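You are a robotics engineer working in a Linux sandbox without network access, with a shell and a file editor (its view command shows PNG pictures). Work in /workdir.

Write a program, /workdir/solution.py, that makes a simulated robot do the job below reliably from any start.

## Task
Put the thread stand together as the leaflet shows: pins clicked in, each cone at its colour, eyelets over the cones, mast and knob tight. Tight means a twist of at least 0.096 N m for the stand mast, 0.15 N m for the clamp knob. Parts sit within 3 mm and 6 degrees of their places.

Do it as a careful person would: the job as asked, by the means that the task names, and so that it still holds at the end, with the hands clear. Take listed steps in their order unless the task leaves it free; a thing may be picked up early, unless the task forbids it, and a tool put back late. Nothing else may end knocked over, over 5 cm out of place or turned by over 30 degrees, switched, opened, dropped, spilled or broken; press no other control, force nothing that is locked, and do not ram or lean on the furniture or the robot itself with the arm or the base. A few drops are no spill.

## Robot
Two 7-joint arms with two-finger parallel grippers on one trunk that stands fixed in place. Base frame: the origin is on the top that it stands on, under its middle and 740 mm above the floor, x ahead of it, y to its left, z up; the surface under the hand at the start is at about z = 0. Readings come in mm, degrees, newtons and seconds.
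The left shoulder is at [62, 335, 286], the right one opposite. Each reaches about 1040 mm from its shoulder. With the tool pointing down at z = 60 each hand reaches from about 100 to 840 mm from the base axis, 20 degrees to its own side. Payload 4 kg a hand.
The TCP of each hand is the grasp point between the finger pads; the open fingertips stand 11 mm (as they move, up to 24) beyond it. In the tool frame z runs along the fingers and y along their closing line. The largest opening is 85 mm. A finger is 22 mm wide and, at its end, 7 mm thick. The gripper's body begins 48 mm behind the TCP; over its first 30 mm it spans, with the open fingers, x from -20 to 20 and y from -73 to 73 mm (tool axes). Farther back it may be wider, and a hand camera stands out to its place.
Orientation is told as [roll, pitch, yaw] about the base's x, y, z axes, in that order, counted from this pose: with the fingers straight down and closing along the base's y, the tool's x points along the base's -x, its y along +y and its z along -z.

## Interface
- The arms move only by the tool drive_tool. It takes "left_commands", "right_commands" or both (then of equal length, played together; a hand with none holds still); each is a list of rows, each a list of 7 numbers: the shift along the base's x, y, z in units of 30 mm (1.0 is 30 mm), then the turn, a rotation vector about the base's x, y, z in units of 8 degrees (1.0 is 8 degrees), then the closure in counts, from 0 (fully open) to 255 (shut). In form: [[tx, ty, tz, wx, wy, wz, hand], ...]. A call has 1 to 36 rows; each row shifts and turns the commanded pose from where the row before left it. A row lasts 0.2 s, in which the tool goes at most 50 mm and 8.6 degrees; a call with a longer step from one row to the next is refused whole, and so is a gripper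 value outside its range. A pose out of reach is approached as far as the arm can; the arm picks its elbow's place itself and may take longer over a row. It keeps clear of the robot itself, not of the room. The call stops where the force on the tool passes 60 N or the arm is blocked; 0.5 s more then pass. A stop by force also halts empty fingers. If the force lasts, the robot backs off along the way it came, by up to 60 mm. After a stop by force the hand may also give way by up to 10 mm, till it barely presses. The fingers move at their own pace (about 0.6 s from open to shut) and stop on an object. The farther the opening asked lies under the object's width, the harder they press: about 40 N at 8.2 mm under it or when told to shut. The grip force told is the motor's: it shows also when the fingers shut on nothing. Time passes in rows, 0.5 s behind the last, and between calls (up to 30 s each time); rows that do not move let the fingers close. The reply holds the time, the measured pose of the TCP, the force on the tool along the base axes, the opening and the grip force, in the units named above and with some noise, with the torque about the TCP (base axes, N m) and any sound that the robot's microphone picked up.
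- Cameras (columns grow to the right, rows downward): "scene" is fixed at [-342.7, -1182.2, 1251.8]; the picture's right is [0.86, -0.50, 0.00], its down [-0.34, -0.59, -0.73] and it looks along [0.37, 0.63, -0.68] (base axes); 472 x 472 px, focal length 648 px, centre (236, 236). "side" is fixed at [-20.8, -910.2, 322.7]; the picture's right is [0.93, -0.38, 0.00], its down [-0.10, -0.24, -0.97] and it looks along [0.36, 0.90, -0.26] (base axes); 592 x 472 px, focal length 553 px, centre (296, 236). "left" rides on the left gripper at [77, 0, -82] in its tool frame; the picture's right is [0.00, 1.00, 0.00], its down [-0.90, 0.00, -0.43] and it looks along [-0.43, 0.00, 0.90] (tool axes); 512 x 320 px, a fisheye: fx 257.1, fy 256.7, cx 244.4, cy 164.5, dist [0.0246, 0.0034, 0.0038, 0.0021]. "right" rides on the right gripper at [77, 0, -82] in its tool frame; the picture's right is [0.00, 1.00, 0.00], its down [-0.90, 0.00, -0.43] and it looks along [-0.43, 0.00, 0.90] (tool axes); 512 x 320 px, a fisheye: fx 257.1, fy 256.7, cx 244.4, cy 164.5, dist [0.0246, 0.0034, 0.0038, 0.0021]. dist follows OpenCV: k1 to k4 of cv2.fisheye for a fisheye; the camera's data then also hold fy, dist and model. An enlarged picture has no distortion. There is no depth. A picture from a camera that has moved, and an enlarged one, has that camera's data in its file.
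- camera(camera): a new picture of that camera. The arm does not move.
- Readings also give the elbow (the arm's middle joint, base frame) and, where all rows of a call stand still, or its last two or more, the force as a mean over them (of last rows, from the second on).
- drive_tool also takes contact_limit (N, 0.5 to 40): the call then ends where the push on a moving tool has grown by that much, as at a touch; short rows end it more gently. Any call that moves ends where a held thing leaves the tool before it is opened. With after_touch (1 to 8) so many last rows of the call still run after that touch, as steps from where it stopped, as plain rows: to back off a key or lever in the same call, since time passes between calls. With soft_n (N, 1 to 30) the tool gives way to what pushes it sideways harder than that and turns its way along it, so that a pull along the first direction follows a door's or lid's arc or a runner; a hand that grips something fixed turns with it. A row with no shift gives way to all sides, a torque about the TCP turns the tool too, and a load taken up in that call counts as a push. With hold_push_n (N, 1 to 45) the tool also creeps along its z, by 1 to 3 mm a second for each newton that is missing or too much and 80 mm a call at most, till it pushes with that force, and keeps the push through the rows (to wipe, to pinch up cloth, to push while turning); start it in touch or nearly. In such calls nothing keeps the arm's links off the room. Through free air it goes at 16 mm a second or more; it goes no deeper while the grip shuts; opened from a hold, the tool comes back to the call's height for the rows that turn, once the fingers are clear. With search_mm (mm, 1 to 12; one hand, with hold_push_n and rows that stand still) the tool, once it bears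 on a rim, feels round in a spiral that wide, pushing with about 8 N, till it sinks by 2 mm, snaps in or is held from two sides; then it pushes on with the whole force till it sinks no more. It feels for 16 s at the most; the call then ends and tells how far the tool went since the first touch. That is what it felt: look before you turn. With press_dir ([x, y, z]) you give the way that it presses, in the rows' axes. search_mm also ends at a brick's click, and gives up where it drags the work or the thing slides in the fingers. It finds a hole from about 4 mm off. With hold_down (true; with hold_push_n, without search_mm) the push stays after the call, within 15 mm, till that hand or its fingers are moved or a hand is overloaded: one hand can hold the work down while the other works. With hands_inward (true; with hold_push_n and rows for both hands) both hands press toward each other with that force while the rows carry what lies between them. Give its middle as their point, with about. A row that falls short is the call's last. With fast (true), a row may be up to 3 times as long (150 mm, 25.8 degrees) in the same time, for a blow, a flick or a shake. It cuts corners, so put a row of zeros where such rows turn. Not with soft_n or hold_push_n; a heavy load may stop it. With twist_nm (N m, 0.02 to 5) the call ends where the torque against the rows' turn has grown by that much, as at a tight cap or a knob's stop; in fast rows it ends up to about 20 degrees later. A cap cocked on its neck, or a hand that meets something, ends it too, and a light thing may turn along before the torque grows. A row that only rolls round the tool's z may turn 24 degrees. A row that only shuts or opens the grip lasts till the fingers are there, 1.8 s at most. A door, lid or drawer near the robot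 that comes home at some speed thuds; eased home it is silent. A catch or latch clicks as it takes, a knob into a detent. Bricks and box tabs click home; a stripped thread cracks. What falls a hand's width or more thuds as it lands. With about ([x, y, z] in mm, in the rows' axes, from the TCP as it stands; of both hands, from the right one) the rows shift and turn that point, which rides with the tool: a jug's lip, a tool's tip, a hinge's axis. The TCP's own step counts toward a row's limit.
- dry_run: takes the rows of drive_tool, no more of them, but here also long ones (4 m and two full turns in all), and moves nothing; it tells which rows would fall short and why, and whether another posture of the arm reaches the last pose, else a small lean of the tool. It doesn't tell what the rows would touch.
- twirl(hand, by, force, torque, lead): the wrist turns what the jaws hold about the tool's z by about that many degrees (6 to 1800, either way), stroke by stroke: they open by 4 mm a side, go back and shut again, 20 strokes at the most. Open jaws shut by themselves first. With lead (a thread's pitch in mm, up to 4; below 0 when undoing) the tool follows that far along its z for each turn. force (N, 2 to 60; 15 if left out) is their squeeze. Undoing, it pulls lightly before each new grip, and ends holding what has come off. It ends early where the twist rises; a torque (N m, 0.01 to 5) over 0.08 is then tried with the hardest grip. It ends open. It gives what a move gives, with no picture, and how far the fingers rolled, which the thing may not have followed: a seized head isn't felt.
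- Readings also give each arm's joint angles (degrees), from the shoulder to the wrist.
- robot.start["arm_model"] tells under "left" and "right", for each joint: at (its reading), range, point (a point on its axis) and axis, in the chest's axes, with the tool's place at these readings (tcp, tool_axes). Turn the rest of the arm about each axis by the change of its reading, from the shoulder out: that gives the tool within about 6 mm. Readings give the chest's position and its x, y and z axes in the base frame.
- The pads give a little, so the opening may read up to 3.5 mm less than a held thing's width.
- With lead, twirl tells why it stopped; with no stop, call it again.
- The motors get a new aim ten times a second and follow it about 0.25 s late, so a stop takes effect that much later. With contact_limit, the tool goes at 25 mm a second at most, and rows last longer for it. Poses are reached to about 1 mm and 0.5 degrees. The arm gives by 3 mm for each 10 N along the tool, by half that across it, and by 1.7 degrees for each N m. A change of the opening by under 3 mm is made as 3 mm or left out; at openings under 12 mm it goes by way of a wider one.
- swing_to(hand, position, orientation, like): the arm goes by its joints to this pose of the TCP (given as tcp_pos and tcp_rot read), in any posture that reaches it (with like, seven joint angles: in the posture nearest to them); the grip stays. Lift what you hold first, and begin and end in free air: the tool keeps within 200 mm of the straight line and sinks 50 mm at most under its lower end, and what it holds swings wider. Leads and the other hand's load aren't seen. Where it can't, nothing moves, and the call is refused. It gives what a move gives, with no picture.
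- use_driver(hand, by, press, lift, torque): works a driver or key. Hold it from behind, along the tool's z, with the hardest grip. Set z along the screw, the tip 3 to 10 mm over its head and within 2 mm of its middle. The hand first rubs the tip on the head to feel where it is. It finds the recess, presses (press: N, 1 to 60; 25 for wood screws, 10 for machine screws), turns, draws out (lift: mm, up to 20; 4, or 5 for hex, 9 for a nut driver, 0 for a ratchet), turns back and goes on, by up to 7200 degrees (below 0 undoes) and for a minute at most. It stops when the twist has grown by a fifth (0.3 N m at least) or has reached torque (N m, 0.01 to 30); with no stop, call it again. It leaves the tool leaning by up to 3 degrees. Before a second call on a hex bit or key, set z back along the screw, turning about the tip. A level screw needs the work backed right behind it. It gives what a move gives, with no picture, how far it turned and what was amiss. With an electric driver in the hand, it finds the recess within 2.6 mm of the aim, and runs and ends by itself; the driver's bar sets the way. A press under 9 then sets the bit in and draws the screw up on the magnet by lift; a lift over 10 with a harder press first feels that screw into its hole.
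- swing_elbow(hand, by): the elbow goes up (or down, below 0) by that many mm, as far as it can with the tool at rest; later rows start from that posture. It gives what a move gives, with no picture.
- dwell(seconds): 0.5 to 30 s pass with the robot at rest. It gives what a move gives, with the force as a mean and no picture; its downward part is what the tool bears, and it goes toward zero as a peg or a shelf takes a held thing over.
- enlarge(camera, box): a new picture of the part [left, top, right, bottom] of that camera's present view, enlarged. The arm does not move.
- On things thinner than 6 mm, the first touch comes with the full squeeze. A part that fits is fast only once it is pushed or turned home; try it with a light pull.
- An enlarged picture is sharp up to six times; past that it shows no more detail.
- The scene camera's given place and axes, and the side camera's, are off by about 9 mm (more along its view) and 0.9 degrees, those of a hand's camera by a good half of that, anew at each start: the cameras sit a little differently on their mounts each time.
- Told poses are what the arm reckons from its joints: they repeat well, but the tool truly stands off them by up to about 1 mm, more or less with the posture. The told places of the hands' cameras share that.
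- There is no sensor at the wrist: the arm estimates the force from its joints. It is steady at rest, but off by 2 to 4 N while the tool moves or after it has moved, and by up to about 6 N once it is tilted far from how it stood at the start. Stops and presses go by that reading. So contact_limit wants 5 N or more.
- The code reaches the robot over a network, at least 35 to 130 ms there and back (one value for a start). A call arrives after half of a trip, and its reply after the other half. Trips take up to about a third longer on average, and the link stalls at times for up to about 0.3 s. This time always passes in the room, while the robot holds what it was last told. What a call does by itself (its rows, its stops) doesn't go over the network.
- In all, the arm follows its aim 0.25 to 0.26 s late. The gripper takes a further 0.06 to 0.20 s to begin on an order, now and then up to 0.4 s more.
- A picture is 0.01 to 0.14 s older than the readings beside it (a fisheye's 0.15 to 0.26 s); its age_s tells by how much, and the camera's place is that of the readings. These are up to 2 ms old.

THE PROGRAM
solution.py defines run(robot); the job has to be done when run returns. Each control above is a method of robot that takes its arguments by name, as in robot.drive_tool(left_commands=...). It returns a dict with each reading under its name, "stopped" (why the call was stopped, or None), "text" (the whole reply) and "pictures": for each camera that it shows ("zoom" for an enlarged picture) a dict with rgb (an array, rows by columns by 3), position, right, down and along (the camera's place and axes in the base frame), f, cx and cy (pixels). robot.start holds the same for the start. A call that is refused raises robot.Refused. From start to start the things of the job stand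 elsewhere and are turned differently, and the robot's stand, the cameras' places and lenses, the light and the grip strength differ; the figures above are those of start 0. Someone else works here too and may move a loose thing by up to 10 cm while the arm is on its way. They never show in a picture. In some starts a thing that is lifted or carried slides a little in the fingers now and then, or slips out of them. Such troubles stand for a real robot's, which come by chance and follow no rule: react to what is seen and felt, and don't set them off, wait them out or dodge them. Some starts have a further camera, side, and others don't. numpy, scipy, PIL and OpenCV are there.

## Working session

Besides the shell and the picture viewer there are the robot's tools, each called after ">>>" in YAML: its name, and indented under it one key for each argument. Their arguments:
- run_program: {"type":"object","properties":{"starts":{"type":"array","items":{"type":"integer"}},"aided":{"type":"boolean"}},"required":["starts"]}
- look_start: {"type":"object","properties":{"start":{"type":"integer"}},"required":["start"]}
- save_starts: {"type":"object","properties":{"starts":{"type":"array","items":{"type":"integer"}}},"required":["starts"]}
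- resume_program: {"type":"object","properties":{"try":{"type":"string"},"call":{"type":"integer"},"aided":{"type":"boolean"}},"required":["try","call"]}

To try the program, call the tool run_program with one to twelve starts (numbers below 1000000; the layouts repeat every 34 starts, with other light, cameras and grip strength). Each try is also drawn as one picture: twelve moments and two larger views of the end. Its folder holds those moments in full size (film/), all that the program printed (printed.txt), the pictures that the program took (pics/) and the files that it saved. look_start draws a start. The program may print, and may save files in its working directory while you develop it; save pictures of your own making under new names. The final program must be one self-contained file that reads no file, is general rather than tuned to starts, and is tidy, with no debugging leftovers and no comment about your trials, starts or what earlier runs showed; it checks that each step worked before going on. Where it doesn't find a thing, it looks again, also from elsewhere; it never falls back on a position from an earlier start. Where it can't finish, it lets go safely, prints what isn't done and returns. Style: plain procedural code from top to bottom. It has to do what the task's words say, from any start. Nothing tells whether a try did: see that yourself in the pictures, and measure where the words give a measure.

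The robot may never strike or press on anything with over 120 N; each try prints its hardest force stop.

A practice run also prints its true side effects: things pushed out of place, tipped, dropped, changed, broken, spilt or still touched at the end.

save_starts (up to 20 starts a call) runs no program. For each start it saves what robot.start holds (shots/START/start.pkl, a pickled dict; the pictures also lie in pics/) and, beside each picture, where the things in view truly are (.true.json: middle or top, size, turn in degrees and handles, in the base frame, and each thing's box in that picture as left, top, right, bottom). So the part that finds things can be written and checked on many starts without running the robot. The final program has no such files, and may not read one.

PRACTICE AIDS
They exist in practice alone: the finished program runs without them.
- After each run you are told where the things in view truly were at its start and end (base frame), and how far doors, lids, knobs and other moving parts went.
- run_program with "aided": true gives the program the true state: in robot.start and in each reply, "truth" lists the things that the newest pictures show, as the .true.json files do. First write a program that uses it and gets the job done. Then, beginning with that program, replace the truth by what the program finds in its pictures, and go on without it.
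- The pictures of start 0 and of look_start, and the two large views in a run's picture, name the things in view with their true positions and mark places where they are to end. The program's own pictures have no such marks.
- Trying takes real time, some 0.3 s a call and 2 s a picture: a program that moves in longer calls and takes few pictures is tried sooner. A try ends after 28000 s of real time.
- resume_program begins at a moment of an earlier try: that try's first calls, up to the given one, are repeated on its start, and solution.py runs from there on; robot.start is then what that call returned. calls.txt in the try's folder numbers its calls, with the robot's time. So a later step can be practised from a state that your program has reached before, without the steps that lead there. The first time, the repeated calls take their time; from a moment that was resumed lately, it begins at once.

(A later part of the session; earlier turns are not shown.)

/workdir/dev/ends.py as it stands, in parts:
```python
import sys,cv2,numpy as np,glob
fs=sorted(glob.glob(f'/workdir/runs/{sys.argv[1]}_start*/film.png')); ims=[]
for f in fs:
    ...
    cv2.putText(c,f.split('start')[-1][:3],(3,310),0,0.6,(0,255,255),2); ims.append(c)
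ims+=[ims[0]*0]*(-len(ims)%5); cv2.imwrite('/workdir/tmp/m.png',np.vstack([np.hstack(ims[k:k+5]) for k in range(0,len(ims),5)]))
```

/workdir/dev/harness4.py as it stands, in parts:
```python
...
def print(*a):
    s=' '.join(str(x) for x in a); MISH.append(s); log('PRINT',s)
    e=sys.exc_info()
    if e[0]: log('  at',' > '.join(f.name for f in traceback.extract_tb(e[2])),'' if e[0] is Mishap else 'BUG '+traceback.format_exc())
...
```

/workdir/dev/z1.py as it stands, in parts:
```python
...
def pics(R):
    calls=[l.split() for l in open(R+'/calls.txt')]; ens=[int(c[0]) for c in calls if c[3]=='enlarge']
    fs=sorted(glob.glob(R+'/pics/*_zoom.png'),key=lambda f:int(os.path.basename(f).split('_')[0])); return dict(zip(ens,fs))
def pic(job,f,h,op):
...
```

>>> run_program:
  starts: [188,189,190,191,192,193,194,195,196,197,198,199]

```text
start 188: the program ran to its end; ended at 1509 s after 800 calls; force stops 0; side effects: none; picture: runs/058_start188/film.png
truly, at the start (base frame, mm): stand base middle [274.0, -15.0, 17.0], turned 121.0 degrees; felt pad middle [308.0, -268.0, 5.0], turned 10.0 degrees; cone insert middle [344.0, 361.0, 22.0], turned 110.0 degrees; thread cone middle [558.0, 415.0, 54.0], turned 67.0 degrees; felt pad middle [581.0, -368.0, 5.0], turned -36.0 degrees; cone insert middle [391.0, 250.0, 22.0], turned -105.0 degrees; thread cone middle [468.0, 185.0, 54.0], turned 147.0 degrees; felt pad middle [404.0, -309.0, 5.0], turned 61.0 degrees; cone insert middle [255.0, 226.0, 22.0], turned -37.0 degrees; thread cone middle [345.0, 450.0, 54.0], turned -33.0 degrees; felt pad middle [366.0, -420.0, 5.0], turned 119.0 degrees; cone insert middle [589.0, 301.0, 22.0], turned -138.0 degrees; thread cone middle [470.0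, 366.0, 54.0], turned -89.0 degrees; guide bar middle [483.0, -29.0, 5.0], turned -90.0 degrees; spool pin middle [495.0, -210.0, 56.0], turned 0.0 degrees; spool pin middle [495.0, -255.0, 56.0], turned 0.0 degrees
truly, at the end (base frame, mm): stand base middle [274.0, -15.0, 17.0], turned 121.0 degrees; felt pad middle [265.0, 27.0, 25.0], turned 11.0 degrees; cone insert middle [224.0, 95.0, 51.0], turned 125.0 degrees; thread cone middle [347.0, -112.0, 83.0], turned -7.0 degrees; felt pad middle [224.0, 96.0, 25.0], turned 145.0 degrees; cone insert middle [307.0, -42.0, 51.0], turned -164.0 degrees; thread cone middle [307.0, -43.0, 83.0], turned 103.0 degrees; felt pad middle [348.0, -110.0, 25.0], turned 135.0 degrees; cone insert middle [265.0, 26.0, 51.0], turned -21.0 degrees; thread cone middle [265.0, 27.0, 83.0], turned -122.0 degrees; felt pad middle [306.0, -42.0, 25.0], turned -150.0 degrees; cone insert middle [348.0, -111.0, 51.0], turned 178.0 degrees; thread cone middle [224.0, 94.0, 83.0], turned -148.0 degrees; guide bar middle [259.0, -23.0, 225.0], turned 121.0 degrees; spool pin middle [347.0, -111.0, 55.0], turned -59.0 degrees; spool pin middle [306.0, -42.0, 55.0], turned -44.0 degrees
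the guide bar: the bar does not go on
the knob: no hand gets to its place at the base

start 189: the program ran to its end; ended at 1697 s after 850 calls; force stops 0; side effects: none; picture: runs/058_start189/film.png
truly, at the start (base frame, mm): stand base middle [292.0, 83.0, 17.0], turned -89.0 degrees; felt pad middle [389.0, -409.0, 5.0], turned 151.0 degrees; cone insert middle [172.0, 58.0, 22.0], turned -122.0 degrees; thread cone middle [295.0, 467.0, 54.0], turned 79.0 degrees; felt pad middle [105.0, -196.0, 5.0], turned -129.0 degrees; cone insert middle [380.0, 479.0, 22.0], turned -23.0 degrees; thread cone middle [410.0, 279.0, 54.0], turned 6.0 degrees; felt pad middle [343.0, -161.0, 5.0], turned 22.0 degrees; cone insert middle [132.0, 247.0, 22.0], turned -28.0 degrees; thread cone middle [159.0, 493.0, 54.0], turned 180.0 degrees; felt pad middle [532.0, -341.0, 5.0], turned 103.0 degrees; cone insert middle [433.0, 412.0, 22.0], turned 100.0 degrees; thread cone middle [324.0, 325.0, 54.0], turned -25.0 degrees; guide bar middle [414.0, 100.0, 5.0], turned -90.0 degrees; spool pin middle [445.0, -110.0, 56.0], turned 0.0 degrees; spool pin middle [445.0, -155.0, 56.0], turned 0.0 degrees
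truly, at the end (base frame, mm): stand base middle [293.0, 82.0, 17.0], turned -89.0 degrees; felt pad middle [278.0, 122.0, 25.0], turned -149.0 degrees; cone insert middle [280.0, 43.0, 51.0], turned -122.0 degrees; thread cone middle [276.0, 201.0, 83.0], turned 21.0 degrees; felt pad middle [281.0, -38.0, 25.0], turned -25.0 degrees; cone insert middle [278.0, 122.0, 51.0], turned -127.0 degrees; thread cone middle [277.0, 121.0, 83.0], turned -38.0 degrees; felt pad middle [280.0, 42.0, 25.0], turned 42.0 degrees; cone insert middle [282.0, -38.0, 51.0], turned 48.0 degrees; thread cone middle [280.0, 42.0, 83.0], turned -180.0 degrees; felt pad middle [277.0, 203.0, 25.0], turned 162.0 degrees; cone insert middle [276.0, 202.0, 51.0], turned 42.0 degrees; thread cone middle [281.0, -38.0, 83.0], turned -85.0 degrees; guide bar middle [309.0, 82.0, 225.0], turned -89.0 degrees; spool pin middle [276.0, 202.0, 55.0], turned 61.0 degrees; spool pin middle [278.0, 122.0, 55.0], turned -29.0 degrees
the pad at the green mark: the pad is not where it was
the yellow cone: the yellow cone slipped out of the left hand
the yellow cone: the right hand has no clear way
the guide bar: the bar slipped out of the left hand

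start 190: the program ran to its end; ended at 2948 s after 1449 calls; force stops 0; side effects: ts cone green on the floor; picture: runs/058_start190/film.png
truly, at the start (base frame, mm): stand base middle [285.0, 30.0, 17.0], turned -90.0 degrees; felt pad middle [526.0, -304.0, 5.0], turned 41.0 degrees; cone insert middle [513.0, 443.0, 22.0], turned -11.0 degrees; thread cone middle [368.0, 459.0, 54.0], turned 88.0 degrees; felt pad middle [376.0, -262.0, 5.0], turned 81.0 degrees; cone insert middle [166.0, 345.0, 22.0], turned 66.0 degrees; thread cone middle [413.0, 249.0, 54.0], turned 170.0 degrees; felt pad middle [282.0, -318.0, 5.0], turned -153.0 degrees; cone insert middle [86.0, 47.0, 22.0], turned 21.0 degrees; thread cone middle [289.0, 378.0, 54.0], turned -5.0 degrees; felt pad middle [170.0, -178.0, 5.0], turned 133.0 degrees; cone insert middle [146.0, -47.0, 22.0], turned -28.0 degrees; thread cone middle [486.0, 337.0, 54.0], turned 108.0 degrees; guide bar middle [401.0, 38.0, 5.0], turned -89.0 degrees; spool pin middle [445.0, -160.0, 56.0], turned 0.0 degrees; spool pin middle [445.0, -205.0, 56.0], turned 0.0 degrees
truly, at the end (base frame, mm): stand base middle [285.0, 30.0, 17.0], turned -90.0 degrees; felt pad middle [271.0, 150.0, 25.0], turned 93.0 degrees; cone insert middle [271.0, 151.0, 51.0], turned -100.0 degrees; thread cone middle [271.0, 150.0, 83.0], turned 13.0 degrees; felt pad middle [271.0, 70.0, 25.0], turned 139.0 degrees; cone insert middle [272.0, -9.0, 51.0], turned 157.0 degrees; thread cone middle [214.0, -637.0, -716.0], turned -5.0 degrees; felt pad middle [271.0, -90.0, 25.0], turned -142.0 degrees; cone insert middle [272.0, -90.0, 51.0], turned -55.0 degrees; thread cone middle [289.0, 378.0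, 54.0], turned -5.0 degrees; felt pad middle [271.0, -10.0, 25.0], turned 163.0 degrees; cone insert middle [271.0, 70.0, 51.0], turned -27.0 degrees; thread cone middle [486.0, 337.0, 54.0], turned 108.0 degrees; guide bar middle [398.0, 33.0, 5.0], turned -86.0 degrees; spool pin middle [271.0, 150.0, 55.0], turned -30.0 degrees; spool pin middle [271.0, 70.0, 55.0], turned -48.0 degrees
the pin at the green mark: the pin slipped out of the right hand
the pad at the red mark: the pad slipped out of the right hand
the pad at the red mark: the pad slipped out of the right hand
the pad at the blue mark: the pad is not where it was
the green cone: the green cone slipped out of the left hand
the green cone: the green cone slipped out of the right hand
the green cone: the green cone is not to be found
the green cone: the green cone is not to be found
the green cone: the green cone is not to be found
the green cone: the green cone is not to be found
the green cone: the green cone is not to be found
the green cone: the green cone is not to be found
the green cone: the green cone is not to be found
the green cone: the green cone is not to be found
the green cone: the green cone is not to be found
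the green cone: the green cone is not to be found
not done: the green cone, the yellow cone, the blue cone, the mast, the guide bar, the knob

start 191: the program ran to its end; ended at 1417 s after 716 calls; force stops 0; side effects: none; picture: runs/058_start191/film.png
truly, at the start (base frame, mm): stand base middle [334.0, -60.0, 17.0], turned -89.0 degrees; felt pad middle [314.0, -390.0, 5.0], turned -82.0 degrees; cone insert middle [118.0, -16.0, 22.0], turned 35.0 degrees; thread cone middle [598.0, 334.0, 54.0], turned -131.0 degrees; felt pad middle [98.0, -217.0, 5.0], turned 16.0 degrees; cone insert middle [620.0, 250.0, 22.0], turned -102.0 degrees; thread cone middle [459.0, 144.0, 54.0], turned 21.0 degrees; felt pad middle [220.0, -247.0, 5.0], turned 16.0 degrees; cone insert middle [488.0, 214.0, 22.0], turned 90.0 degrees; thread cone middle [308.0, 249.0, 54.0], turned 38.0 degrees; felt pad middle [203.0, -469.0, 5.0], turned 93.0 degrees; cone insert middle [171.0, -93.0, 22.0], turned -31.0 degrees; thread cone middle [323.0, 154.0, 54.0], turned 9.0 degrees; guide bar middle [469.0, -83.0, 5.0], turned -86.0 degrees; spool pin middle [495.0, -260.0, 56.0], turned 0.0 degrees; spool pin middle [495.0, -305.0, 56.0], turned 0.0 degrees
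truly, at the end (base frame, mm): stand base middle [334.0, -61.0, 17.0], turned -89.0 degrees; felt pad middle [320.0, -21.0, 25.0], turned -6.0 degrees; cone insert middle [323.0, -180.0, 51.0], turned 96.0 degrees; thread cone middle [318.0, 59.0, 83.0], turned -175.0 degrees; felt pad middle [322.0, -180.0, 25.0], turned -15.0 degrees; cone insert middle [319.0, 60.0, 51.0], turned -116.0 degrees; thread cone middle [320.0, -21.0, 83.0], turned -8.0 degrees; felt pad middle [318.0, 59.0, 25.0], turned 64.0 degrees; cone insert middle [320.0, -20.0, 51.0], turned 106.0 degrees; thread cone middle [322.0, -100.0, 83.0], turned 23.0 degrees; felt pad middle [321.0, -101.0, 25.0], turned -162.0 degrees; cone insert middle [322.0, -101.0, 51.0], turned -15.0 degrees; thread cone middle [322.0, -180.0, 83.0], turned 10.0 degrees; guide bar middle [351.0, -61.0, 225.0], turned -89.0 degrees; spool pin middle [319.0, 59.0, 55.0], turned -29.0 degrees; spool pin middle [320.0, -21.0, 55.0], turned -44.0 degrees
the pad at the blue mark: the pad is not where it was

start 192: the program ran to its end; ended at 1551 s after 763 calls; force stops 0; side effects: none; picture: runs/058_start192/film.png
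truly, at the start (base frame, mm): stand base middle [289.0, -37.0, 17.0], turned -92.0 degrees; felt pad middle [561.0, -452.0, 5.0], turned 43.0 degrees; cone insert middle [503.0, 460.0, 22.0], turned 71.0 degrees; thread cone middle [598.0, 453.0, 54.0], turned -28.0 degrees; felt pad middle [197.0, -301.0, 5.0], turned 57.0 degrees; cone insert middle [241.0, 216.0, 22.0], turned -64.0 degrees; thread cone middle [361.0, 258.0, 54.0], turned -67.0 degrees; felt pad middle [413.0, -258.0, 5.0], turned -19.0 degrees; cone insert middle [554.0, 246.0, 22.0], turned 166.0 degrees; thread cone middle [209.0, 317.0, 54.0], turned 85.0 degrees; felt pad middle [310.0, -459.0, 5.0], turned 128.0 degrees; cone insert middle [473.0, 393.0, 22.0], turned 130.0 degrees; thread cone middle [443.0, 269.0, 54.0], turned -1.0 degrees; guide bar middle [472.0, 41.0, 5.0], turned -75.0 degrees; spool pin middle [495.0, -210.0, 56.0], turned 0.0 degrees; spool pin middle [495.0, -255.0, 56.0], turned 0.0 degrees
truly, at the end (base frame, mm): stand base middle [289.0, -38.0, 17.0], turned -92.0 degrees; felt pad middle [281.0, 83.0, 25.0], turned 100.0 degrees; cone insert middle [277.0, 3.0, 51.0], turned -22.0 degrees; thread cone middle [281.0, 83.0, 83.0], turned -91.0 degrees; felt pad middle [271.0, -156.0, 25.0], turned 24.0 degrees; cone insert middle [271.0, -157.0, 51.0], turned -82.0 degrees; thread cone middle [277.0, 2.0, 83.0], turned -116.0 degrees; felt pad middle [277.0, 4.0, 25.0], turned 24.0 degrees; cone insert middle [281.0, 83.0, 51.0], turned 119.0 degrees; thread cone middle [273.0, -76.0, 83.0], turned 68.0 degrees; felt pad middle [274.0, -77.0, 25.0], turned -145.0 degrees; cone insert middle [274.0, -76.0, 51.0], turned 67.0 degrees; thread cone middle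 [270.0, -157.0, 83.0], turned -63.0 degrees; guide bar middle [306.0, -39.0, 225.0], turned -92.0 degrees; spool pin middle [280.0, 83.0, 55.0], turned -58.0 degrees; spool pin middle [277.0, 3.0, 55.0], turned -32.0 degrees
the pin at the red mark: the pin slipped out of the right hand

start 193: the program ran to its end; ended at 1748 s after 829 calls; force stops 0; side effects: none; picture: runs/058_start193/film.png
truly, at the start (base frame, mm): stand base middle [345.0, -7.0, 17.0], turned -91.0 degrees; felt pad middle [188.0, 5.0, 5.0], turned -91.0 degrees; cone insert middle [283.0, 214.0, 22.0], turned -142.0 degrees; thread cone middle [407.0, 536.0, 54.0], turned -4.0 degrees; felt pad middle [411.0, -449.0, 5.0], turned -81.0 degrees; cone insert middle [528.0, 337.0, 22.0], turned 51.0 degrees; thread cone middle [430.0, 256.0, 54.0], turned -50.0 degrees; felt pad middle [267.0, -431.0, 5.0], turned 111.0 degrees; cone insert middle [228.0, 368.0, 22.0], turned 89.0 degrees; thread cone middle [260.0, 293.0, 54.0], turned -19.0 degrees; felt pad middle [568.0, -351.0, 5.0], turned 58.0 degrees; cone insert middle [189.0, 131.0, 22.0], turned 150.0 degrees; thread cone middle [336.0, 392.0, 54.0], turned -7.0 degrees; guide bar middle [474.0, 66.0, 5.0], turned -91.0 degrees; spool pin middle [495.0, -160.0, 56.0], turned 0.0 degrees; spool pin middle [495.0, -205.0, 56.0], turned 0.0 degrees
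truly, at the end (base frame, mm): stand base middle [345.0, -7.0, 17.0], turned -91.0 degrees; felt pad middle [331.0, 34.0, 25.0], turned -109.0 degrees; cone insert middle [331.0, -46.0, 51.0], turned -155.0 degrees; thread cone middle [332.0, 112.0, 83.0], turned -65.0 degrees; felt pad middle [333.0, 114.0, 25.0], turned -7.0 degrees; cone insert middle [333.0, 113.0, 51.0], turned 6.0 degrees; thread cone middle [331.0, 34.0, 83.0], turned -96.0 degrees; felt pad middle [329.0, -127.0, 25.0], turned -159.0 degrees; cone insert middle [329.0, -126.0, 51.0], turned 116.0 degrees; thread cone middle [330.0, -46.0, 83.0], turned -35.0 degrees; felt pad middle [330.0, -46.0, 25.0], turned 132.0 degrees; cone insert middle [332.0, 34.0, 51.0], turned 135.0 degrees; thread cone middle [328.0, -127.0, 83.0], turned -83.0 degrees; guide bar middle [362.0, -8.0, 225.0], turned -90.0 degrees; spool pin middle [333.0, 113.0, 55.0], turned -31.0 degrees; spool pin middle [329.0, -127.0, 55.0], turned -177.0 degrees
the pin at the green mark: the pin slipped out of the right hand

start 194: the program ran to its end; ended at 1657 s after 835 calls; force stops 0; side effects: none; picture: runs/058_start194/film.png
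truly, at the start (base frame, mm): stand base middle [252.0, 47.0, 17.0], turned -88.0 degrees; felt pad middle [296.0, -196.0, 5.0], turned -159.0 degrees; cone insert middle [194.0, 287.0, 22.0], turned 114.0 degrees; thread cone middle [521.0, 569.0, 54.0], turned 133.0 degrees; felt pad middle [384.0, -52.0, 5.0], turned -100.0 degrees; cone insert middle [272.0, 268.0, 22.0], turned 116.0 degrees; thread cone middle [438.0, 339.0, 54.0], turned -11.0 degrees; felt pad middle [423.0, -268.0, 5.0], turned 129.0 degrees; cone insert middle [269.0, 348.0, 22.0], turned 103.0 degrees; thread cone middle [271.0, 474.0, 54.0], turned 103.0 degrees; felt pad middle [598.0, -238.0, 5.0], turned 122.0 degrees; cone insert middle [353.0, 613.0, 22.0], turned 177.0 degrees; thread cone middle [351.0, 333.0, 54.0], turned 33.0 degrees; guide bar middle [464.0, 150.0, 5.0], turned -90.0 degrees; spool pin middle [495.0, -60.0, 56.0], turned 0.0 degrees; spool pin middle [495.0, -105.0, 56.0], turned 0.0 degrees
truly, at the end (base frame, mm): stand base middle [253.0, 47.0, 17.0], turned -88.0 degrees; felt pad middle [240.0, 6.0, 25.0], turned -174.0 degrees; cone insert middle [238.0, 86.0, 51.0], turned 144.0 degrees; thread cone middle [234.0, 166.0, 83.0], turned 60.0 degrees; felt pad middle [238.0, 86.0, 25.0], turned -114.0 degrees; cone insert middle [240.0, 7.0, 51.0], turned 98.0 degrees; thread cone middle [237.0, 86.0, 83.0], turned -84.0 degrees; felt pad middle [242.0, -74.0, 25.0], turned -39.0 degrees; cone insert middle [242.0, -73.0, 51.0], turned -165.0 degrees; thread cone middle [240.0, 6.0, 83.0], turned 15.0 degrees; felt pad middle [235.0, 166.0, 25.0], turned -180.0 degrees; cone insert middle [235.0, 167.0, 51.0], turned 88.0 degrees; thread cone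 middle [242.0, -74.0, 83.0], turned -40.0 degrees; guide bar middle [269.0, 46.0, 225.0], turned -87.0 degrees; spool pin middle [235.0, 166.0, 55.0], turned 47.0 degrees; spool pin middle [237.0, 86.0, 55.0], turned 32.0 degrees
the pad at the red mark: the pad slipped out of the right hand
the pad at the blue mark: the fingers did not get hold of the pad
the green cone: the green cone is not where it was

start 195: the program ran to its end; ended at 1801 s after 893 calls; force stops 0; side effects: none; picture: runs/058_start195/film.png
truly, at the start (base frame, mm): stand base middle [343.0, 65.0, 17.0], turned -90.0 degrees; felt pad middle [219.0, -232.0, 5.0], turned -167.0 degrees; cone insert middle [340.0, 320.0, 22.0], turned 175.0 degrees; thread cone middle [594.0, 435.0, 54.0], turned -49.0 degrees; felt pad middle [231.0, 125.0, 5.0], turned 84.0 degrees; cone insert middle [418.0, 536.0, 22.0], turned -4.0 degrees; thread cone middle [419.0, 298.0, 54.0], turned -156.0 degrees; felt pad middle [659.0, -190.0, 5.0], turned -114.0 degrees; cone insert middle [224.0, 469.0, 22.0], turned -80.0 degrees; thread cone middle [322.0, 481.0, 54.0], turned -91.0 degrees; felt pad middle [336.0, -228.0, 5.0], turned 96.0 degrees; cone insert middle [229.0, 205.0, 22.0], turned -160.0 degrees; thread cone middle [371.0, 392.0, 54.0], turned -19.0 degrees; guide bar middle [492.0, 99.0, 5.0], turned -85.0 degrees; spool pin middle [495.0, -110.0, 56.0], turned 0.0 degrees; spool pin middle [495.0, -155.0, 56.0], turned 0.0 degrees
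truly, at the end (base frame, mm): stand base middle [343.0, 65.0, 17.0], turned -90.0 degrees; felt pad middle [329.0, 26.0, 25.0], turned -151.0 degrees; cone insert middle [330.0, -54.0, 51.0], turned -109.0 degrees; thread cone middle [329.0, 185.0, 83.0], turned -153.0 degrees; felt pad middle [330.0, -54.0, 25.0], turned -5.0 degrees; cone insert middle [329.0, 186.0, 51.0], turned -93.0 degrees; thread cone middle [329.0, 106.0, 83.0], turned 159.0 degrees; felt pad middle [329.0, 186.0, 25.0], turned -67.0 degrees; cone insert middle [328.0, 25.0, 51.0], turned 130.0 degrees; thread cone middle [328.0, 26.0, 83.0], turned 134.0 degrees; felt pad middle [329.0, 105.0, 25.0], turned 125.0 degrees; cone insert middle [329.0, 106.0, 51.0], turned -130.0 degrees; thread cone middle [329.0, -54.0, 83.0], turned -93.0 degrees; guide bar middle [359.0, 65.0, 225.0], turned -90.0 degrees; spool pin middle [328.0, 185.0, 55.0], turned -29.0 degrees; spool pin middle [329.0, 105.0, 55.0], turned -30.0 degrees
the pad at the green mark: the pad is not where it was
the insert at the yellow mark: the insert slipped out of the left hand
the knob: the guide bar is 1.9 degrees askew

start 196: the program ran to its end; ended at 2031 s after 953 calls; force stops 0; side effects: none; picture: runs/058_start196/film.png
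truly, at the start (base frame, mm): stand base middle [293.0, 127.0, 17.0], turned -93.0 degrees; felt pad middle [236.0, -273.0, 5.0], turned -106.0 degrees; cone insert middle [155.0, 117.0, 22.0], turned 138.0 degrees; thread cone middle [447.0, 601.0, 54.0], turned 19.0 degrees; felt pad middle [373.0, -399.0, 5.0], turned 16.0 degrees; cone insert middle [355.0, 585.0, 22.0], turned 110.0 degrees; thread cone middle [377.0, 357.0, 54.0], turned -6.0 degrees; felt pad middle [319.0, -129.0, 5.0], turned -11.0 degrees; cone insert middle [481.0, 439.0, 22.0], turned 23.0 degrees; thread cone middle [161.0, 406.0, 54.0], turned 47.0 degrees; felt pad middle [117.0, 20.0, 5.0], turned 81.0 degrees; cone insert middle [228.0, 596.0, 22.0], turned 21.0 degrees; thread cone middle [330.0, 455.0, 54.0], turned 5.0 degrees; guide bar middle [414.0, 150.0, 5.0], turned -90.0 degrees; spool pin middle [445.0, -60.0, 56.0], turned 0.0 degrees; spool pin middle [445.0, -105.0, 56.0], turned 0.0 degrees
truly, at the end (base frame, mm): stand base middle [293.0, 127.0, 17.0], turned -93.0 degrees; felt pad middle [278.0, 87.0, 25.0], turned -95.0 degrees; cone insert middle [273.0, 8.0, 51.0], turned 121.0 degrees; thread cone middle [283.0, 247.0, 83.0], turned -43.0 degrees; felt pad middle [281.0, 167.0, 25.0], turned 105.0 degrees; cone insert middle [281.0, 167.0, 51.0], turned 2.0 degrees; thread cone middle [280.0, 167.0, 83.0], turned -54.0 degrees; felt pad middle [284.0, 248.0, 25.0], turned 107.0 degrees; cone insert middle [284.0, 247.0, 51.0], turned 67.0 degrees; thread cone middle [277.0, 88.0, 83.0], turned -45.0 degrees; felt pad middle [274.0, 8.0, 25.0], turned 19.0 degrees; cone insert middle [278.0, 87.0, 51.0], turned -101.0 degrees; thread cone middle [273.0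, 7.0, 83.0], turned -87.0 degrees; guide bar middle [310.0, 125.0, 225.0], turned -92.0 degrees; spool pin middle [284.0, 247.0, 55.0], turned 68.0 degrees; spool pin middle [281.0, 167.0, 55.0], turned 58.0 degrees
the pin at the red mark: the pin slipped out of the left hand
the yellow cone: the yellow cone is not where it was
the yellow cone: the yellow cone is not where it was
the yellow cone: the yellow cone is not where it was
the knob: the guide bar is 1.1 degrees askew
the knob: the right hand has no clear way
the knob: no hand gets to its place at the base

start 197: the program ran to its end; ended at 1361 s after 669 calls; force stops 0; side effects: none; picture: runs/058_start197/film.png
truly, at the start (base frame, mm): stand base middle [339.0, 83.0, 17.0], turned 91.0 degrees; felt pad middle [679.0, -306.0, 5.0], turned -31.0 degrees; cone insert middle [478.0, 382.0, 22.0], turned 120.0 degrees; thread cone middle [417.0, 587.0, 54.0], turned -43.0 degrees; felt pad middle [135.0, -206.0, 5.0], turned 113.0 degrees; cone insert middle [199.0, 199.0, 22.0], turned -22.0 degrees; thread cone middle [336.0, 309.0, 54.0], turned 180.0 degrees; felt pad middle [323.0, -374.0, 5.0], turned 11.0 degrees; cone insert middle [516.0, 309.0, 22.0], turned 158.0 degrees; thread cone middle [194.0, 450.0, 54.0], turned -178.0 degrees; felt pad middle [264.0, -140.0, 5.0], turned 106.0 degrees; cone insert middle [250.0, 303.0, 22.0], turned -105.0 degrees; thread cone middle [361.0, 431.0, 54.0], turned -17.0 degrees; guide bar middle [477.0, 117.0, 5.0], turned -79.0 degrees; spool pin middle [495.0, -110.0, 56.0], turned 0.0 degrees; spool pin middle [495.0, -155.0, 56.0], turned 0.0 degrees
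truly, at the end (base frame, mm): stand base middle [339.0, 83.0, 17.0], turned 91.0 degrees; felt pad middle [355.0, -37.0, 25.0], turned -14.0 degrees; cone insert middle [353.0, 43.0, 51.0], turned 62.0 degrees; thread cone middle [354.0, -37.0, 83.0], turned -118.0 degrees; felt pad middle [353.0, 203.0, 25.0], turned 126.0 degrees; cone insert middle [353.0, 123.0, 51.0], turned -37.0 degrees; thread cone middle [353.0, 43.0, 83.0], turned 120.0 degrees; felt pad middle [353.0, 123.0, 25.0], turned 87.0 degrees; cone insert middle [354.0, -37.0, 51.0], turned 111.0 degrees; thread cone middle [353.0, 123.0, 83.0], turned 77.0 degrees; felt pad middle [354.0, 43.0, 25.0], turned 137.0 degrees; cone insert middle [352.0, 203.0, 51.0], turned -88.0 degrees; thread cone middle [352.0, 203.0, 83.0], turned -91.0 degrees; guide bar middle [322.0, 83.0, 225.0], turned 91.0 degrees; spool pin middle [354.0, -37.0, 55.0], turned -45.0 degrees; spool pin middle [354.0, 43.0, 55.0], turned -44.0 degrees

start 198: the program ran to its end; ended at 1386 s after 717 calls; force stops 0; side effects: none; picture: runs/058_start198/film.png
truly, at the start (base frame, mm): stand base middle [338.0, 22.0, 17.0], turned -89.0 degrees; felt pad middle [187.0, -97.0, 5.0], turned -31.0 degrees; cone insert middle [156.0, 409.0, 22.0], turned 121.0 degrees; thread cone middle [452.0, 505.0, 54.0], turned -24.0 degrees; felt pad middle [409.0, -479.0, 5.0], turned 16.0 degrees; cone insert middle [571.0, 344.0, 22.0], turned -19.0 degrees; thread cone middle [348.0, 289.0, 54.0], turned -23.0 degrees; felt pad middle [90.0, -176.0, 5.0], turned -54.0 degrees; cone insert middle [209.0, 203.0, 22.0], turned 120.0 degrees; thread cone middle [258.0, 305.0, 54.0], turned 167.0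 degrees; felt pad middle [333.0, -253.0, 5.0], turned -172.0 degrees; cone insert middle [442.0, 398.0, 22.0], turned -172.0 degrees; thread cone middle [469.0, 286.0, 54.0], turned -10.0 degrees; guide bar middle [463.0, 44.0, 5.0], turned -93.0 degrees; spool pin middle [495.0, -160.0, 56.0], turned 0.0 degrees; spool pin middle [495.0, -205.0, 56.0], turned 0.0 degrees
truly, at the end (base frame, mm): stand base middle [338.0, 22.0, 17.0], turned -89.0 degrees; felt pad middle [325.0, -19.0, 25.0], turned -15.0 degrees; cone insert middle [326.0, -99.0, 51.0], turned 33.0 degrees; thread cone middle [322.0, 140.0, 83.0], turned -83.0 degrees; felt pad middle [323.0, 142.0, 25.0], turned 107.0 degrees; cone insert middle [324.0, 62.0, 51.0], turned -138.0 degrees; thread cone middle [324.0, 61.0, 83.0], turned -67.0 degrees; felt pad middle [326.0, -99.0, 25.0], turned -70.0 degrees; cone insert middle [325.0, -19.0, 51.0], turned 76.0 degrees; thread cone middle [324.0, -19.0, 83.0], turned 153.0 degrees; felt pad middle [324.0, 62.0, 25.0], turned -170.0 degrees; cone insert middle [322.0, 141.0, 51.0], turned 84.0 degrees; thread cone middle [326.0, -99.0, 83.0], turned -70.0 degrees; guide bar middle [355.0, 22.0, 225.0], turned -89.0 degrees; spool pin middle [322.0, 142.0, 55.0], turned -29.0 degrees; spool pin middle [324.0, 62.0, 55.0], turned -29.0 degrees
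the knob: the left hand has no clear way

start 199: the program ran to its end; ended at 1633 s after 773 calls; force stops 0; side effects: none; picture: runs/058_start199/film.png
truly, at the start (base frame, mm): stand base middle [233.0, 38.0, 17.0], turned -97.0 degrees; felt pad middle [410.0, -132.0, 5.0], turned 74.0 degrees; cone insert middle [504.0, 352.0, 22.0], turned 38.0 degrees; thread cone middle [390.0, 561.0, 54.0], turned 58.0 degrees; felt pad middle [90.0, -182.0, 5.0], turned -30.0 degrees; cone insert middle [291.0, 295.0, 22.0], turned -69.0 degrees; thread cone middle [500.0, 277.0, 54.0], turned 82.0 degrees; felt pad middle [371.0, -357.0, 5.0], turned -23.0 degrees; cone insert middle [599.0, 483.0, 22.0], turned -49.0 degrees; thread cone middle [169.0, 471.0, 54.0], turned -32.0 degrees; felt pad middle [256.0, -283.0, 5.0], turned -2.0 degrees; cone insert middle [470.0, 585.0, 22.0], turned -88.0 degrees; thread cone middle [305.0, 385.0, 54.0], turned 56.0 degrees; guide bar middle [428.0, 66.0, 5.0], turned 58.0 degrees; spool pin middle [495.0, -110.0, 56.0], turned 0.0 degrees; spool pin middle [495.0, -155.0, 56.0], turned 0.0 degrees
truly, at the end (base frame, mm): stand base middle [233.0, 38.0, 17.0], turned -97.0 degrees; felt pad middle [233.0, 159.0, 25.0], turned 157.0 degrees; cone insert middle [205.0, -79.0, 51.0], turned 32.0 degrees; thread cone middle [234.0, 158.0, 83.0], turned -24.0 degrees; felt pad middle [205.0, -79.0, 25.0], turned -54.0 degrees; cone insert middle [215.0, 0.0, 51.0], turned -86.0 degrees; thread cone middle [224.0, 80.0, 83.0], turned 16.0 degrees; felt pad middle [224.0, 80.0, 25.0], turned 60.0 degrees; cone insert middle [234.0, 159.0, 51.0], turned -130.0 degrees; thread cone middle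 [214.0, 0.0, 83.0], turned -129.0 degrees; felt pad middle [215.0, 0.0, 25.0], turned 8.0 degrees; cone insert middle [224.0, 80.0, 51.0], turned -141.0 degrees; thread cone middle [205.0, -80.0, 83.0], turned -41.0 degrees; guide bar middle [250.0, 36.0, 225.0], turned -96.0 degrees; spool pin middle [233.0, 159.0, 55.0], turned 38.0 degrees; spool pin middle [224.0, 80.0, 55.0], turned -21.0 degrees
the insert at the yellow mark: the insert is not where it was
the knob: no hand gets to its place at the base
```

```bash
cd /workdir; cat > dev/lastpics.py <<'E'
import glob,os,cv2,sys,numpy as np
ims=[]
for R in sorted(glob.glob(f'runs/{sys.argv[1]}_start*')):
    fs=sorted(glob.glob(R+'/pics/*_zoom.png'),key=lambda f:int(os.path.basename(f).split('_')[0]))
    if len(fs)<2: continue
    im=cv2.imread(fs[-2]); s=330/max(im.shape[:2]); im=cv2.resize(im,None,fx=s,fy=s,interpolation=cv2.INTER_AREA)[:330,:330]
    c=np.zeros((330,330,3),np.uint8); c[:im.shape[0],:im.shape[1]]=im; cv2.putText(c,R[-3:],(3,20),0,0.7,(0,255,255),2); ims.append(c)
ims+=[ims[0]*0]*(-len(ims)%4)
cv2.imwrite('tmp/n.png',np.vstack([np.hstack(ims[k:k+4]) for k in range(0,len(ims),4)]))
E
python3 dev/lastpics.py 058; cat > dev/seq.py <<'E'
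import glob,os,cv2,sys,numpy as np
R='runs/'+sys.argv[1]; a,b=int(sys.argv[2]),int(sys.argv[3]); S=200
calls=[l.split() for l in open(R+'/calls.txt')]; ens=[int(c[0]) for c in calls if c[3]=='enlarge']
fs=sorted(glob.glob(R+'/pics/*_zoom.png'),key=lambda f:int(os.path.basename(f).split('_')[0]))
print(len(ens),len(fs),'cameras',[int(c[0]) for c in calls if c[3]=='camera'][8:24]); ims=[]
for n,f in zip(ens,fs):
    if a<=n<=b:
        im=cv2.imread(f); s=S/max(im.shape[:2]); im=cv2.resize(im,None,fx=s,fy=s,interpolation=cv2.INTER_AREA)[:S,:S]
        c=np.zeros((S,S,3),np.uint8); c[:im.shape[0],:im.shape[1]]=im; cv2.putText(c,str(n),(3,18),0,0.6,(0,255,255),2); ims.append(c)
ims=ims[:40]; ims+=[ims[0]*0]*(-len(ims)%8)
cv2.imwrite('tmp/m.png',np.vstack([np.hstack(ims[k:k+8]) for k in range(0,len(ims),8)]))
E
python3 dev/seq.py 058_start190 680 860
```

```text
172 172 cameras [31, 34, 686, 689, 692, 695, 698, 703, 706, 709, 712, 715, 720, 723, 726, 729]
```

View /workdir/tmp/n.png

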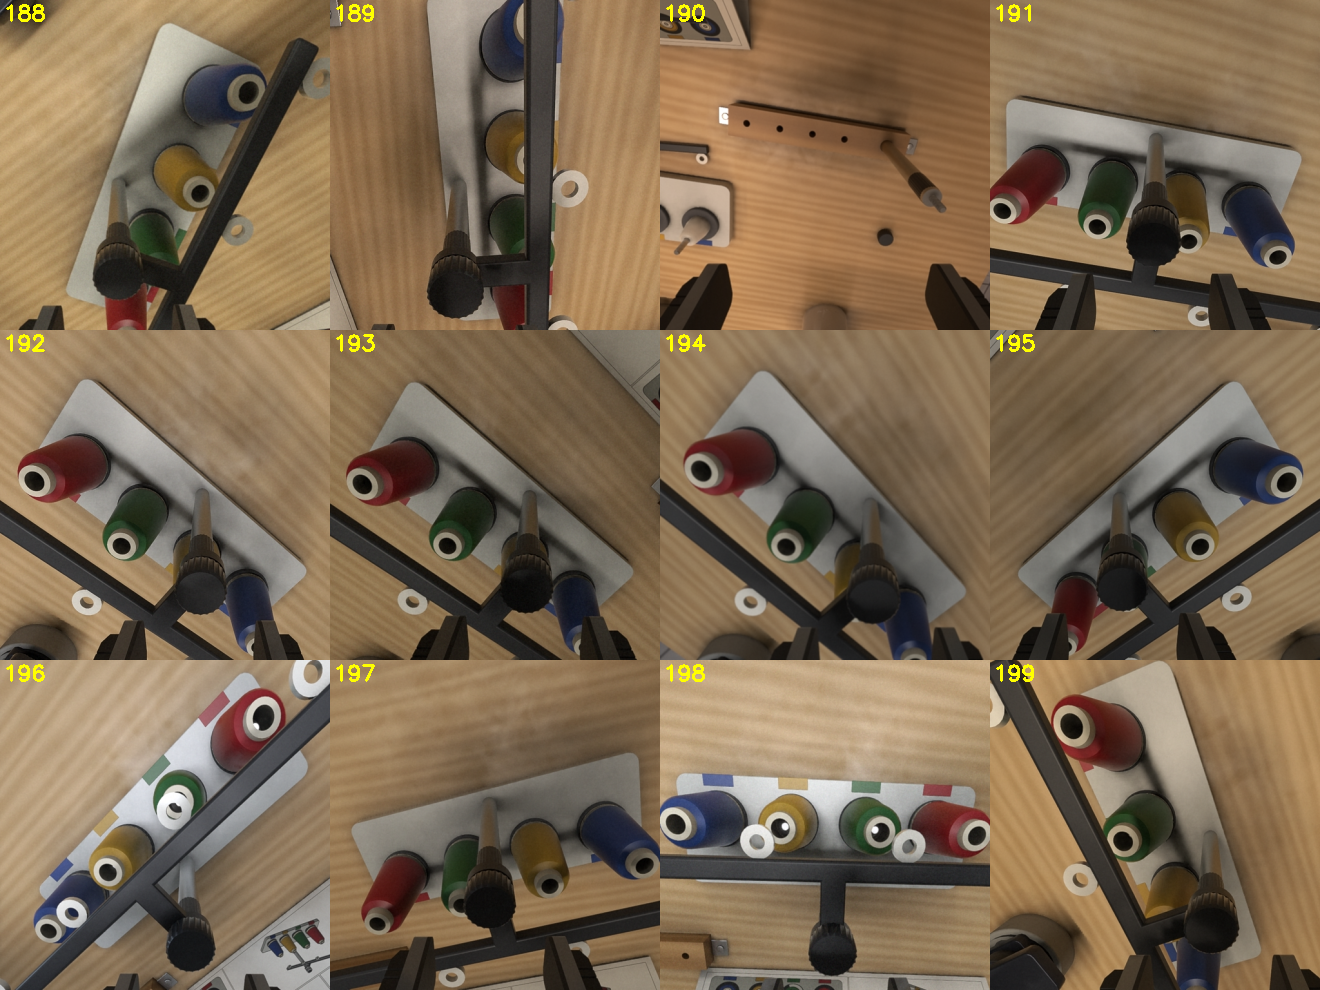

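View /workdir/tmp/m.png

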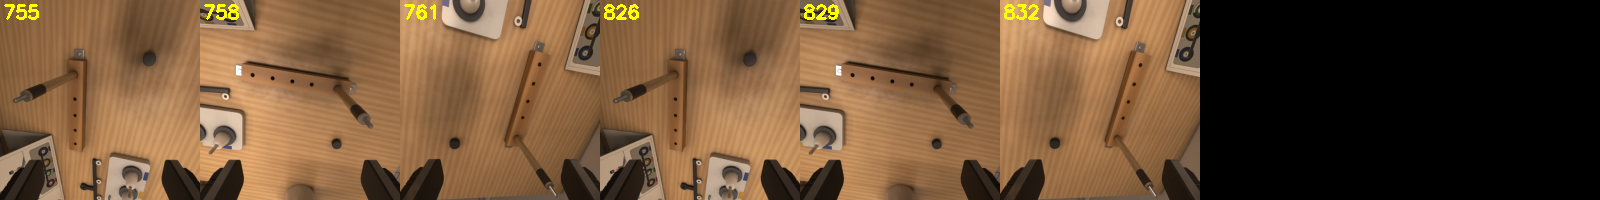

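```bash
cd /workdir && python3 dev/seq.py 058_start190 590 685; sed -n '640,668p' runs/058_start190/calls.txt | tr '\n' ';'; cat src/68_plan.py; sed -n '/^def routes/,/^def strain/p' src/50_space.py
```

```text
172 172 cameras [31, 34, 686, 689, 692, 695, 698, 703, 706, 709, 712, 715, 720, 723, 726, 729]
640 1093.5 s enlarge;641 1107.4 s dry_run;642 1114.8 s drive_tool;643 1115.1 s enlarge;644 1115.2 s dry_run;645 1119.7 s drive_tool;646 1119.8 s enlarge;647 1120.0 s dry_run;648 1124.4 s drive_tool;649 1124.5 s enlarge;650 1134.3 s dry_run;651 1137.9 s drive_tool;652 1138.3 s dry_run;653 1146.2 s drive_tool;654 1147.6 s drive_tool;655 1147.7 s enlarge;656 1152.8 s drive_tool;657 1154.0 s drive_tool;658 1155.3 s drive_tool;659 1155.4 s enlarge;660 1157.7 s drive_tool;661 1158.9 s drive_tool;662 1160.7 s drive_tool;663 1162.5 s drive_tool;664 1164.3 s drive_tool;665 1164.5 s enlarge;666 1167.5 s dry_run;667 1173.0 s drive_tool;668 1174.4 s drive_tool;

# Planning how to take and place things

def grip_of(thing):
    return dict(zip(GRIP_FIELDS, GRIPS[thing["kind"].split()[-1]]))


def height_of(thing):
    return SHAPES[thing["kind"]]["blocks"][:, 5].max()


def held_as(thing, tool):
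    """A resting thing's pose in the tool's frame. A pin's ends are alike: the one nearer the hand counts as its top."""
    grip = relative(tool, thing["pose"])
    return joined(grip, (100.0 * UP, turn([180, 0, 0]))) if thing["kind"] == "pin" and grip[1][2, 2] > 0.0 else grip


def level_pitch(grip):
    """The pitch of the tool at which what it holds stands upright."""
    return heading([-grip[1][2, 2], grip[1][0, 2]])


def holding_pose(target, grip):
    """The tool's pose that brings a thing, held at the grip's pose in the tool's frame, to the target."""
    axes = target[1] @ grip[1].T
    return target[0] - axes @ grip[0], axes


def grasp_pose(point, depth, width, yaw, pitch):
    """The tool's pose that pinches a point with the fingertips some depth under it. Leaning, it uses their low corner."""
    axes, lean = tool_axes(yaw, pitch), math.radians(abs(pitch))
    inward = min(11.0, depth / max(2.0 * math.sin(lean), 1e-6))
    contact = [-np.sign(pitch) * (11.0 - inward), 0.0, fingertip(width) - (depth - inward * math.sin(lean)) / math.cos(lean)]
    return point - axes @ contact, axes


def pick_options(job, thing, pitch):
    """Ways to take a thing, in groups that hold it alike, each with the floor under the fingers.

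    A way is the tool's pose in the grip, lifted, and on the approach."""
    grip, shape, pose = grip_of(thing), SHAPES[thing["kind"]], pose_of(job, thing)
    standing, bearing = pose[1][2, 2] > 0.8, heading(pose[1][:, 2 if "round" in shape else 1])
    all_round = "round" in shape and abs(pose[1][2, 2]) > 0.99
    yaw_groups = [np.arange(0.0, 360.0, 15.0)] if all_round else [[bearing], [bearing + 180.0]]
    solid, groups = solid_of(job, thing), []
    for contact, yaws in itertools.product([grip["contact"]] if standing else grip["lying"], yaw_groups):
        point = out_of(pose, np.array([0.0, grip["aside"], contact]))
        floor = floor_under(job, point)
        if standing:
            depth = min(grip["depth"], point[2] - floor - 0.5)
        else:
            depth = min(22.0, point[2] - floor - 0.5 - 1.5 * (grip["width"] > 40.0))
        grasps = [grasp_pose(point, depth, grip["width"], yaw, pitch) for yaw in yaws]
        if depth > 2.0 and gap_to_blocks(hand_blocks(grip["open"]), into(grasps[0], solid)) > 2.0:
            ways = [[grasp, shifted(grasp, LIFT * UP)] + [shifted(grasp, 32 * UP - back * grasp[1][:, 2]) for back in (0, 35, 70)]
                    for grasp in grasps]
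            groups.append((floor, ways))
    return groups


def shortfall(thing, grip, seat):
    """How far above its seat a thing must be let go, so that the pin through it does not meet the hand."""
    pin = SHAPES["pin"]["solid"] + [0, 0, 5.0 - seat[2]] if grip_of(thing)["entry"] == PIN_TOP else np.zeros((0, 3))
    return next(short for short in range(200) if gap_to_blocks(hand_blocks(85.0), out_of(grip, pin - short * UP)) > 3.0)


def seat_options(job, thing, grip, seat):
    """Ways to seat a held thing: for each the tool's pose as it lets go, as the thing enters, and above the whole stand."""
    target, entry = joined(job["base"]["pose"], upright(*seat)), grip_of(thing)["entry"]
    above = max(entry, *(part["pose"][0][2] + height_of(part) for part in seated(job) + [job["base"]]))
    rises = (shortfall(thing, grip, seat), entry - seat[2] + HOVER, above - seat[2] + 35.0)
    yaws = np.arange(0.0, 360.0, 15.0) if "round" in SHAPES[thing["kind"]] else [0.0]
    poses = [holding_pose((target[0], turn([0, 0, yaw]) @ target[1]), grip) for yaw in yaws]
    return [[shifted(pose, rise * UP) for rise in rises] for pose in poses]


def can_erect(job, hand, thing, points):
    """Whether the hand gets to a lying thing while it leans toward the thing's top, so that it can turn it upright."""
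    ways = [way for pitch in (-42.0, 42.0) for _, group in pick_options(job, thing, pitch) for way in group]
    opening = grip_of(thing)["open"] + 4.0
    return any(abs(level_pitch(held_as(thing, way[0]))) < 62.0 and min(posture(job, hand, pose)[2] for pose in way) > 25.0
               and clearance(job, way[-1], opening, points) > 15.0 and clearance(job, way[0], opening, points) > 8.0
               for way in ways)


def table_options(job, hand, thing, grip, pitch):
    """Ways to put a held thing down on a free spot, not one of its last: for each the tool's pose there and above."""
    points, options = obstacles(job, [thing]), []
    taken = cKDTree(np.vstack([points, *thing.get("spots", [])[-3:]])[:, :2])
    for radius in (340.0, 420.0, 500.0, 580.0, 660.0):
        spots = np.array([from_polar(job, hand, bearing, radius, WRIST)[0] for bearing in range(-64, 65, 4)])
        margins = [level - spots @ normal - 40.0 for normal, level in job["edges"]]
        room = np.min([taken.query(spots[:, :2])[0], *margins], axis=0)
        for yaw in np.arange(0.0, 360.0, 30.0) if room.max() > 55.0 else ():
            axes = tool_axes(yaw, pitch)
            solid = out_of(grip, SHAPES[thing["kind"]]["solid"]) @ axes.T
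            place = spots[room.argmax()] - np.r_[solid[:, :2].mean(axis=0), solid[:, 2].min()]
            there = dict(thing, on="table", pose=joined((place, axes), grip))
            if taken.query((solid + place)[::3, :2])[0].min() > 25.0 and (
                    there["pose"][1][2, 2] > 0.85 or can_erect(job, hand, there, points)):
                options.append([(place, axes), (place + LIFT * UP, axes)])
    return options


def shove_options(thing, way, length):
    """Ways to push a thing along with the shut fingers: for each the tool's poses from the end back to above the start."""
    solid, options = out_of(thing["pose"], SHAPES[thing["kind"]]["solid"]), []
    low, high = solid.min(axis=0), solid.max(axis=0)
    point = np.r_[(low + high)[:2] / 2.0, max(low[2] + 1.0, (low + high)[2] / 2.0 - 10.0)]
    for yaw, aside, pitch in itertools.product((0, 90, 180, 270), (0, 6, -6, 11.5, -11.5), (0, 12, -12, 28, -28)):
        axes = tool_axes(heading(way) + yaw, pitch)
        place = point + aside * np.cross(UP, way) + 11.0 * abs(axes[2, 0]) * UP - fingertip(0.0) * axes[:, 2]
        starts = ((place - back * way, axes) for back in itertools.count(np.ptp(solid @ way) / 2.0 + 14.0, 4.0))
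        start = next(pose for pose in starts if gap_to_blocks(hand_blocks(0.0), into(pose, solid)) > 5.0)
        options.append([shifted(start, shift) for shift in (*np.linspace(length * way, 0.0, 6), 40.0 * UP, 110.0 * UP)])
    return options


def shoves(job, thing, points):
    """Directions and lengths of pushes that give a thing more room among the points, best first. It should not roll."""
    solid, taken, pushes = solid_of(job, thing), cKDTree(points), []
    axis = thing["pose"][1][:, 2]
    for way in (turn([0, 0, heading(axis) + bearing])[:, 0] for bearing in range(0, 360, 30)):
        crowding = []
        for length in np.arange(0.0, 271.0, 30.0):
            moved = solid + length * way
            gaps = np.min([taken.query(moved)[0], *(level - moved @ normal - 30.0 for normal, level in job["edges"])], axis=0)
            crowding.append(np.exp(-gaps / 25.0).mean())
            if crowding[-1] > 1.15 * crowding[0] + 0.03:
                break
            if length > 30.0 and crowding[-1] < 0.9 * crowding[0]:
                pushes.append((crowding[-1] + length / 1500.0 + 0.2 * abs(np.cross(axis, way)[2]), way, length))
    return [push[1:] for push in sorted(pushes, key=lambda push: push[0])]


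def lean_cost(pitch):
    return 5.0 * (abs(pitch) > 3.0) + 0.4 * abs(pitch) + (pitch / 12.0) ** 2 + 0.15 * max(0.0, -pitch)


def plan_place(job, hand, thing, grip, seat, limit=np.inf):
    """The best way (or None) to bring a held thing to its seat or, with no seat, to the table, and the strain of that.

    On the table it is to stand upright. A rod that was lying, or what the hand cannot turn so far, is laid down instead."""
    level, rod, opening = level_pitch(grip), thing["kind"] in RODS, grip_of(thing)["open"] - 4.0
    if seat is not None:
        cost = lean_cost(level)
        if abs(level) >= grip_of(thing)["lean"] + 4.0:
            cost += 60.0 if rod and abs(level) < 72.0 else np.inf
        points = obstacles(job, [thing, job["base"]] + seated(job, seat))
        if cost >= limit:
            return None, np.inf
        poses, more = easiest(job, hand, seat_options(job, thing, grip, seat), opening, points, BASE_TOP, limit - cost)
        return poses, cost + more if poses else np.inf
    best = (None, limit)
    for lying in (True,) if rod and abs(level) > 20.0 else (False, True):
        wanted = level - math.copysign(92.0, level) * lying
        for pitch in np.unique(np.clip(wanted * np.linspace(0.0, 1.0, 7), -45.0, 55.0))[::-1 if wanted > 0 else 1]:
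            cost = lean_cost(pitch) + 3.0 * abs(wanted - pitch) + 200.0 * (lying and not rod)
            if cost < best[1] and abs(wanted - pitch) < 25.0:
                options = table_options(job, hand, thing, grip, pitch)
                poses, more = easiest(job, hand, options, opening, obstacles(job, [thing]), 0.0, best[1] - cost)
                best = (poses, cost + more) if poses else best
    return best


def plan(job, thing, seat, limit=np.inf):
    """The least strain under the limit with which a thing is taken and placed, and the hand and the two ways for that."""
    best = (limit, None, None, None)
    if seat is not None and thing["kind"] not in RODS and thing["pose"][1][2, 2] < 0.97:
        return best
    points = {0.0: obstacles(job, [thing]), BASE_TOP: obstacles(job, [thing, job["base"]])}
    for pitch in sorted(np.arange(-70.0, 71.0, 5.0), key=lean_cost):
        cost = lean_cost(pitch)
        for (floor, group), hand in itertools.product(pick_options(job, thing, pitch) if cost < best[0] else [], HANDS):
            picking, more = easiest(job, hand, group, grip_of(thing)["open"], points[floor], floor, best[0] - cost)
            if not picking:
                continue
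            placing, last = plan_place(job, hand, thing, held_as(thing, picking[0]), seat, best[0] - cost - more)
            if placing:
                best = (cost + more + last, hand, picking, placing)
    return best
def routes(job, hand, goal, room):
    """Some ways to the goal: plain sweeps, and then sweeps that begin and end by winding through a niche."""
    start = aimed_pose(job, hand)
    yield from itertools.islice(sweeps(job, hand, start, goal, room), 8)
    leaving, arriving = (way_out(job, hand, pose, room) or [pose] for pose in (start, goal))
    if len(leaving + arriving) > 2:
        for poses in itertools.islice(sweeps(job, hand, leaving[-1], arriving[-1], room), 4):
            yield leaving + poses + arriving[::-1]


def strain(job, hand, poses, opening, points, floor=0.0, limit=np.inf):
```

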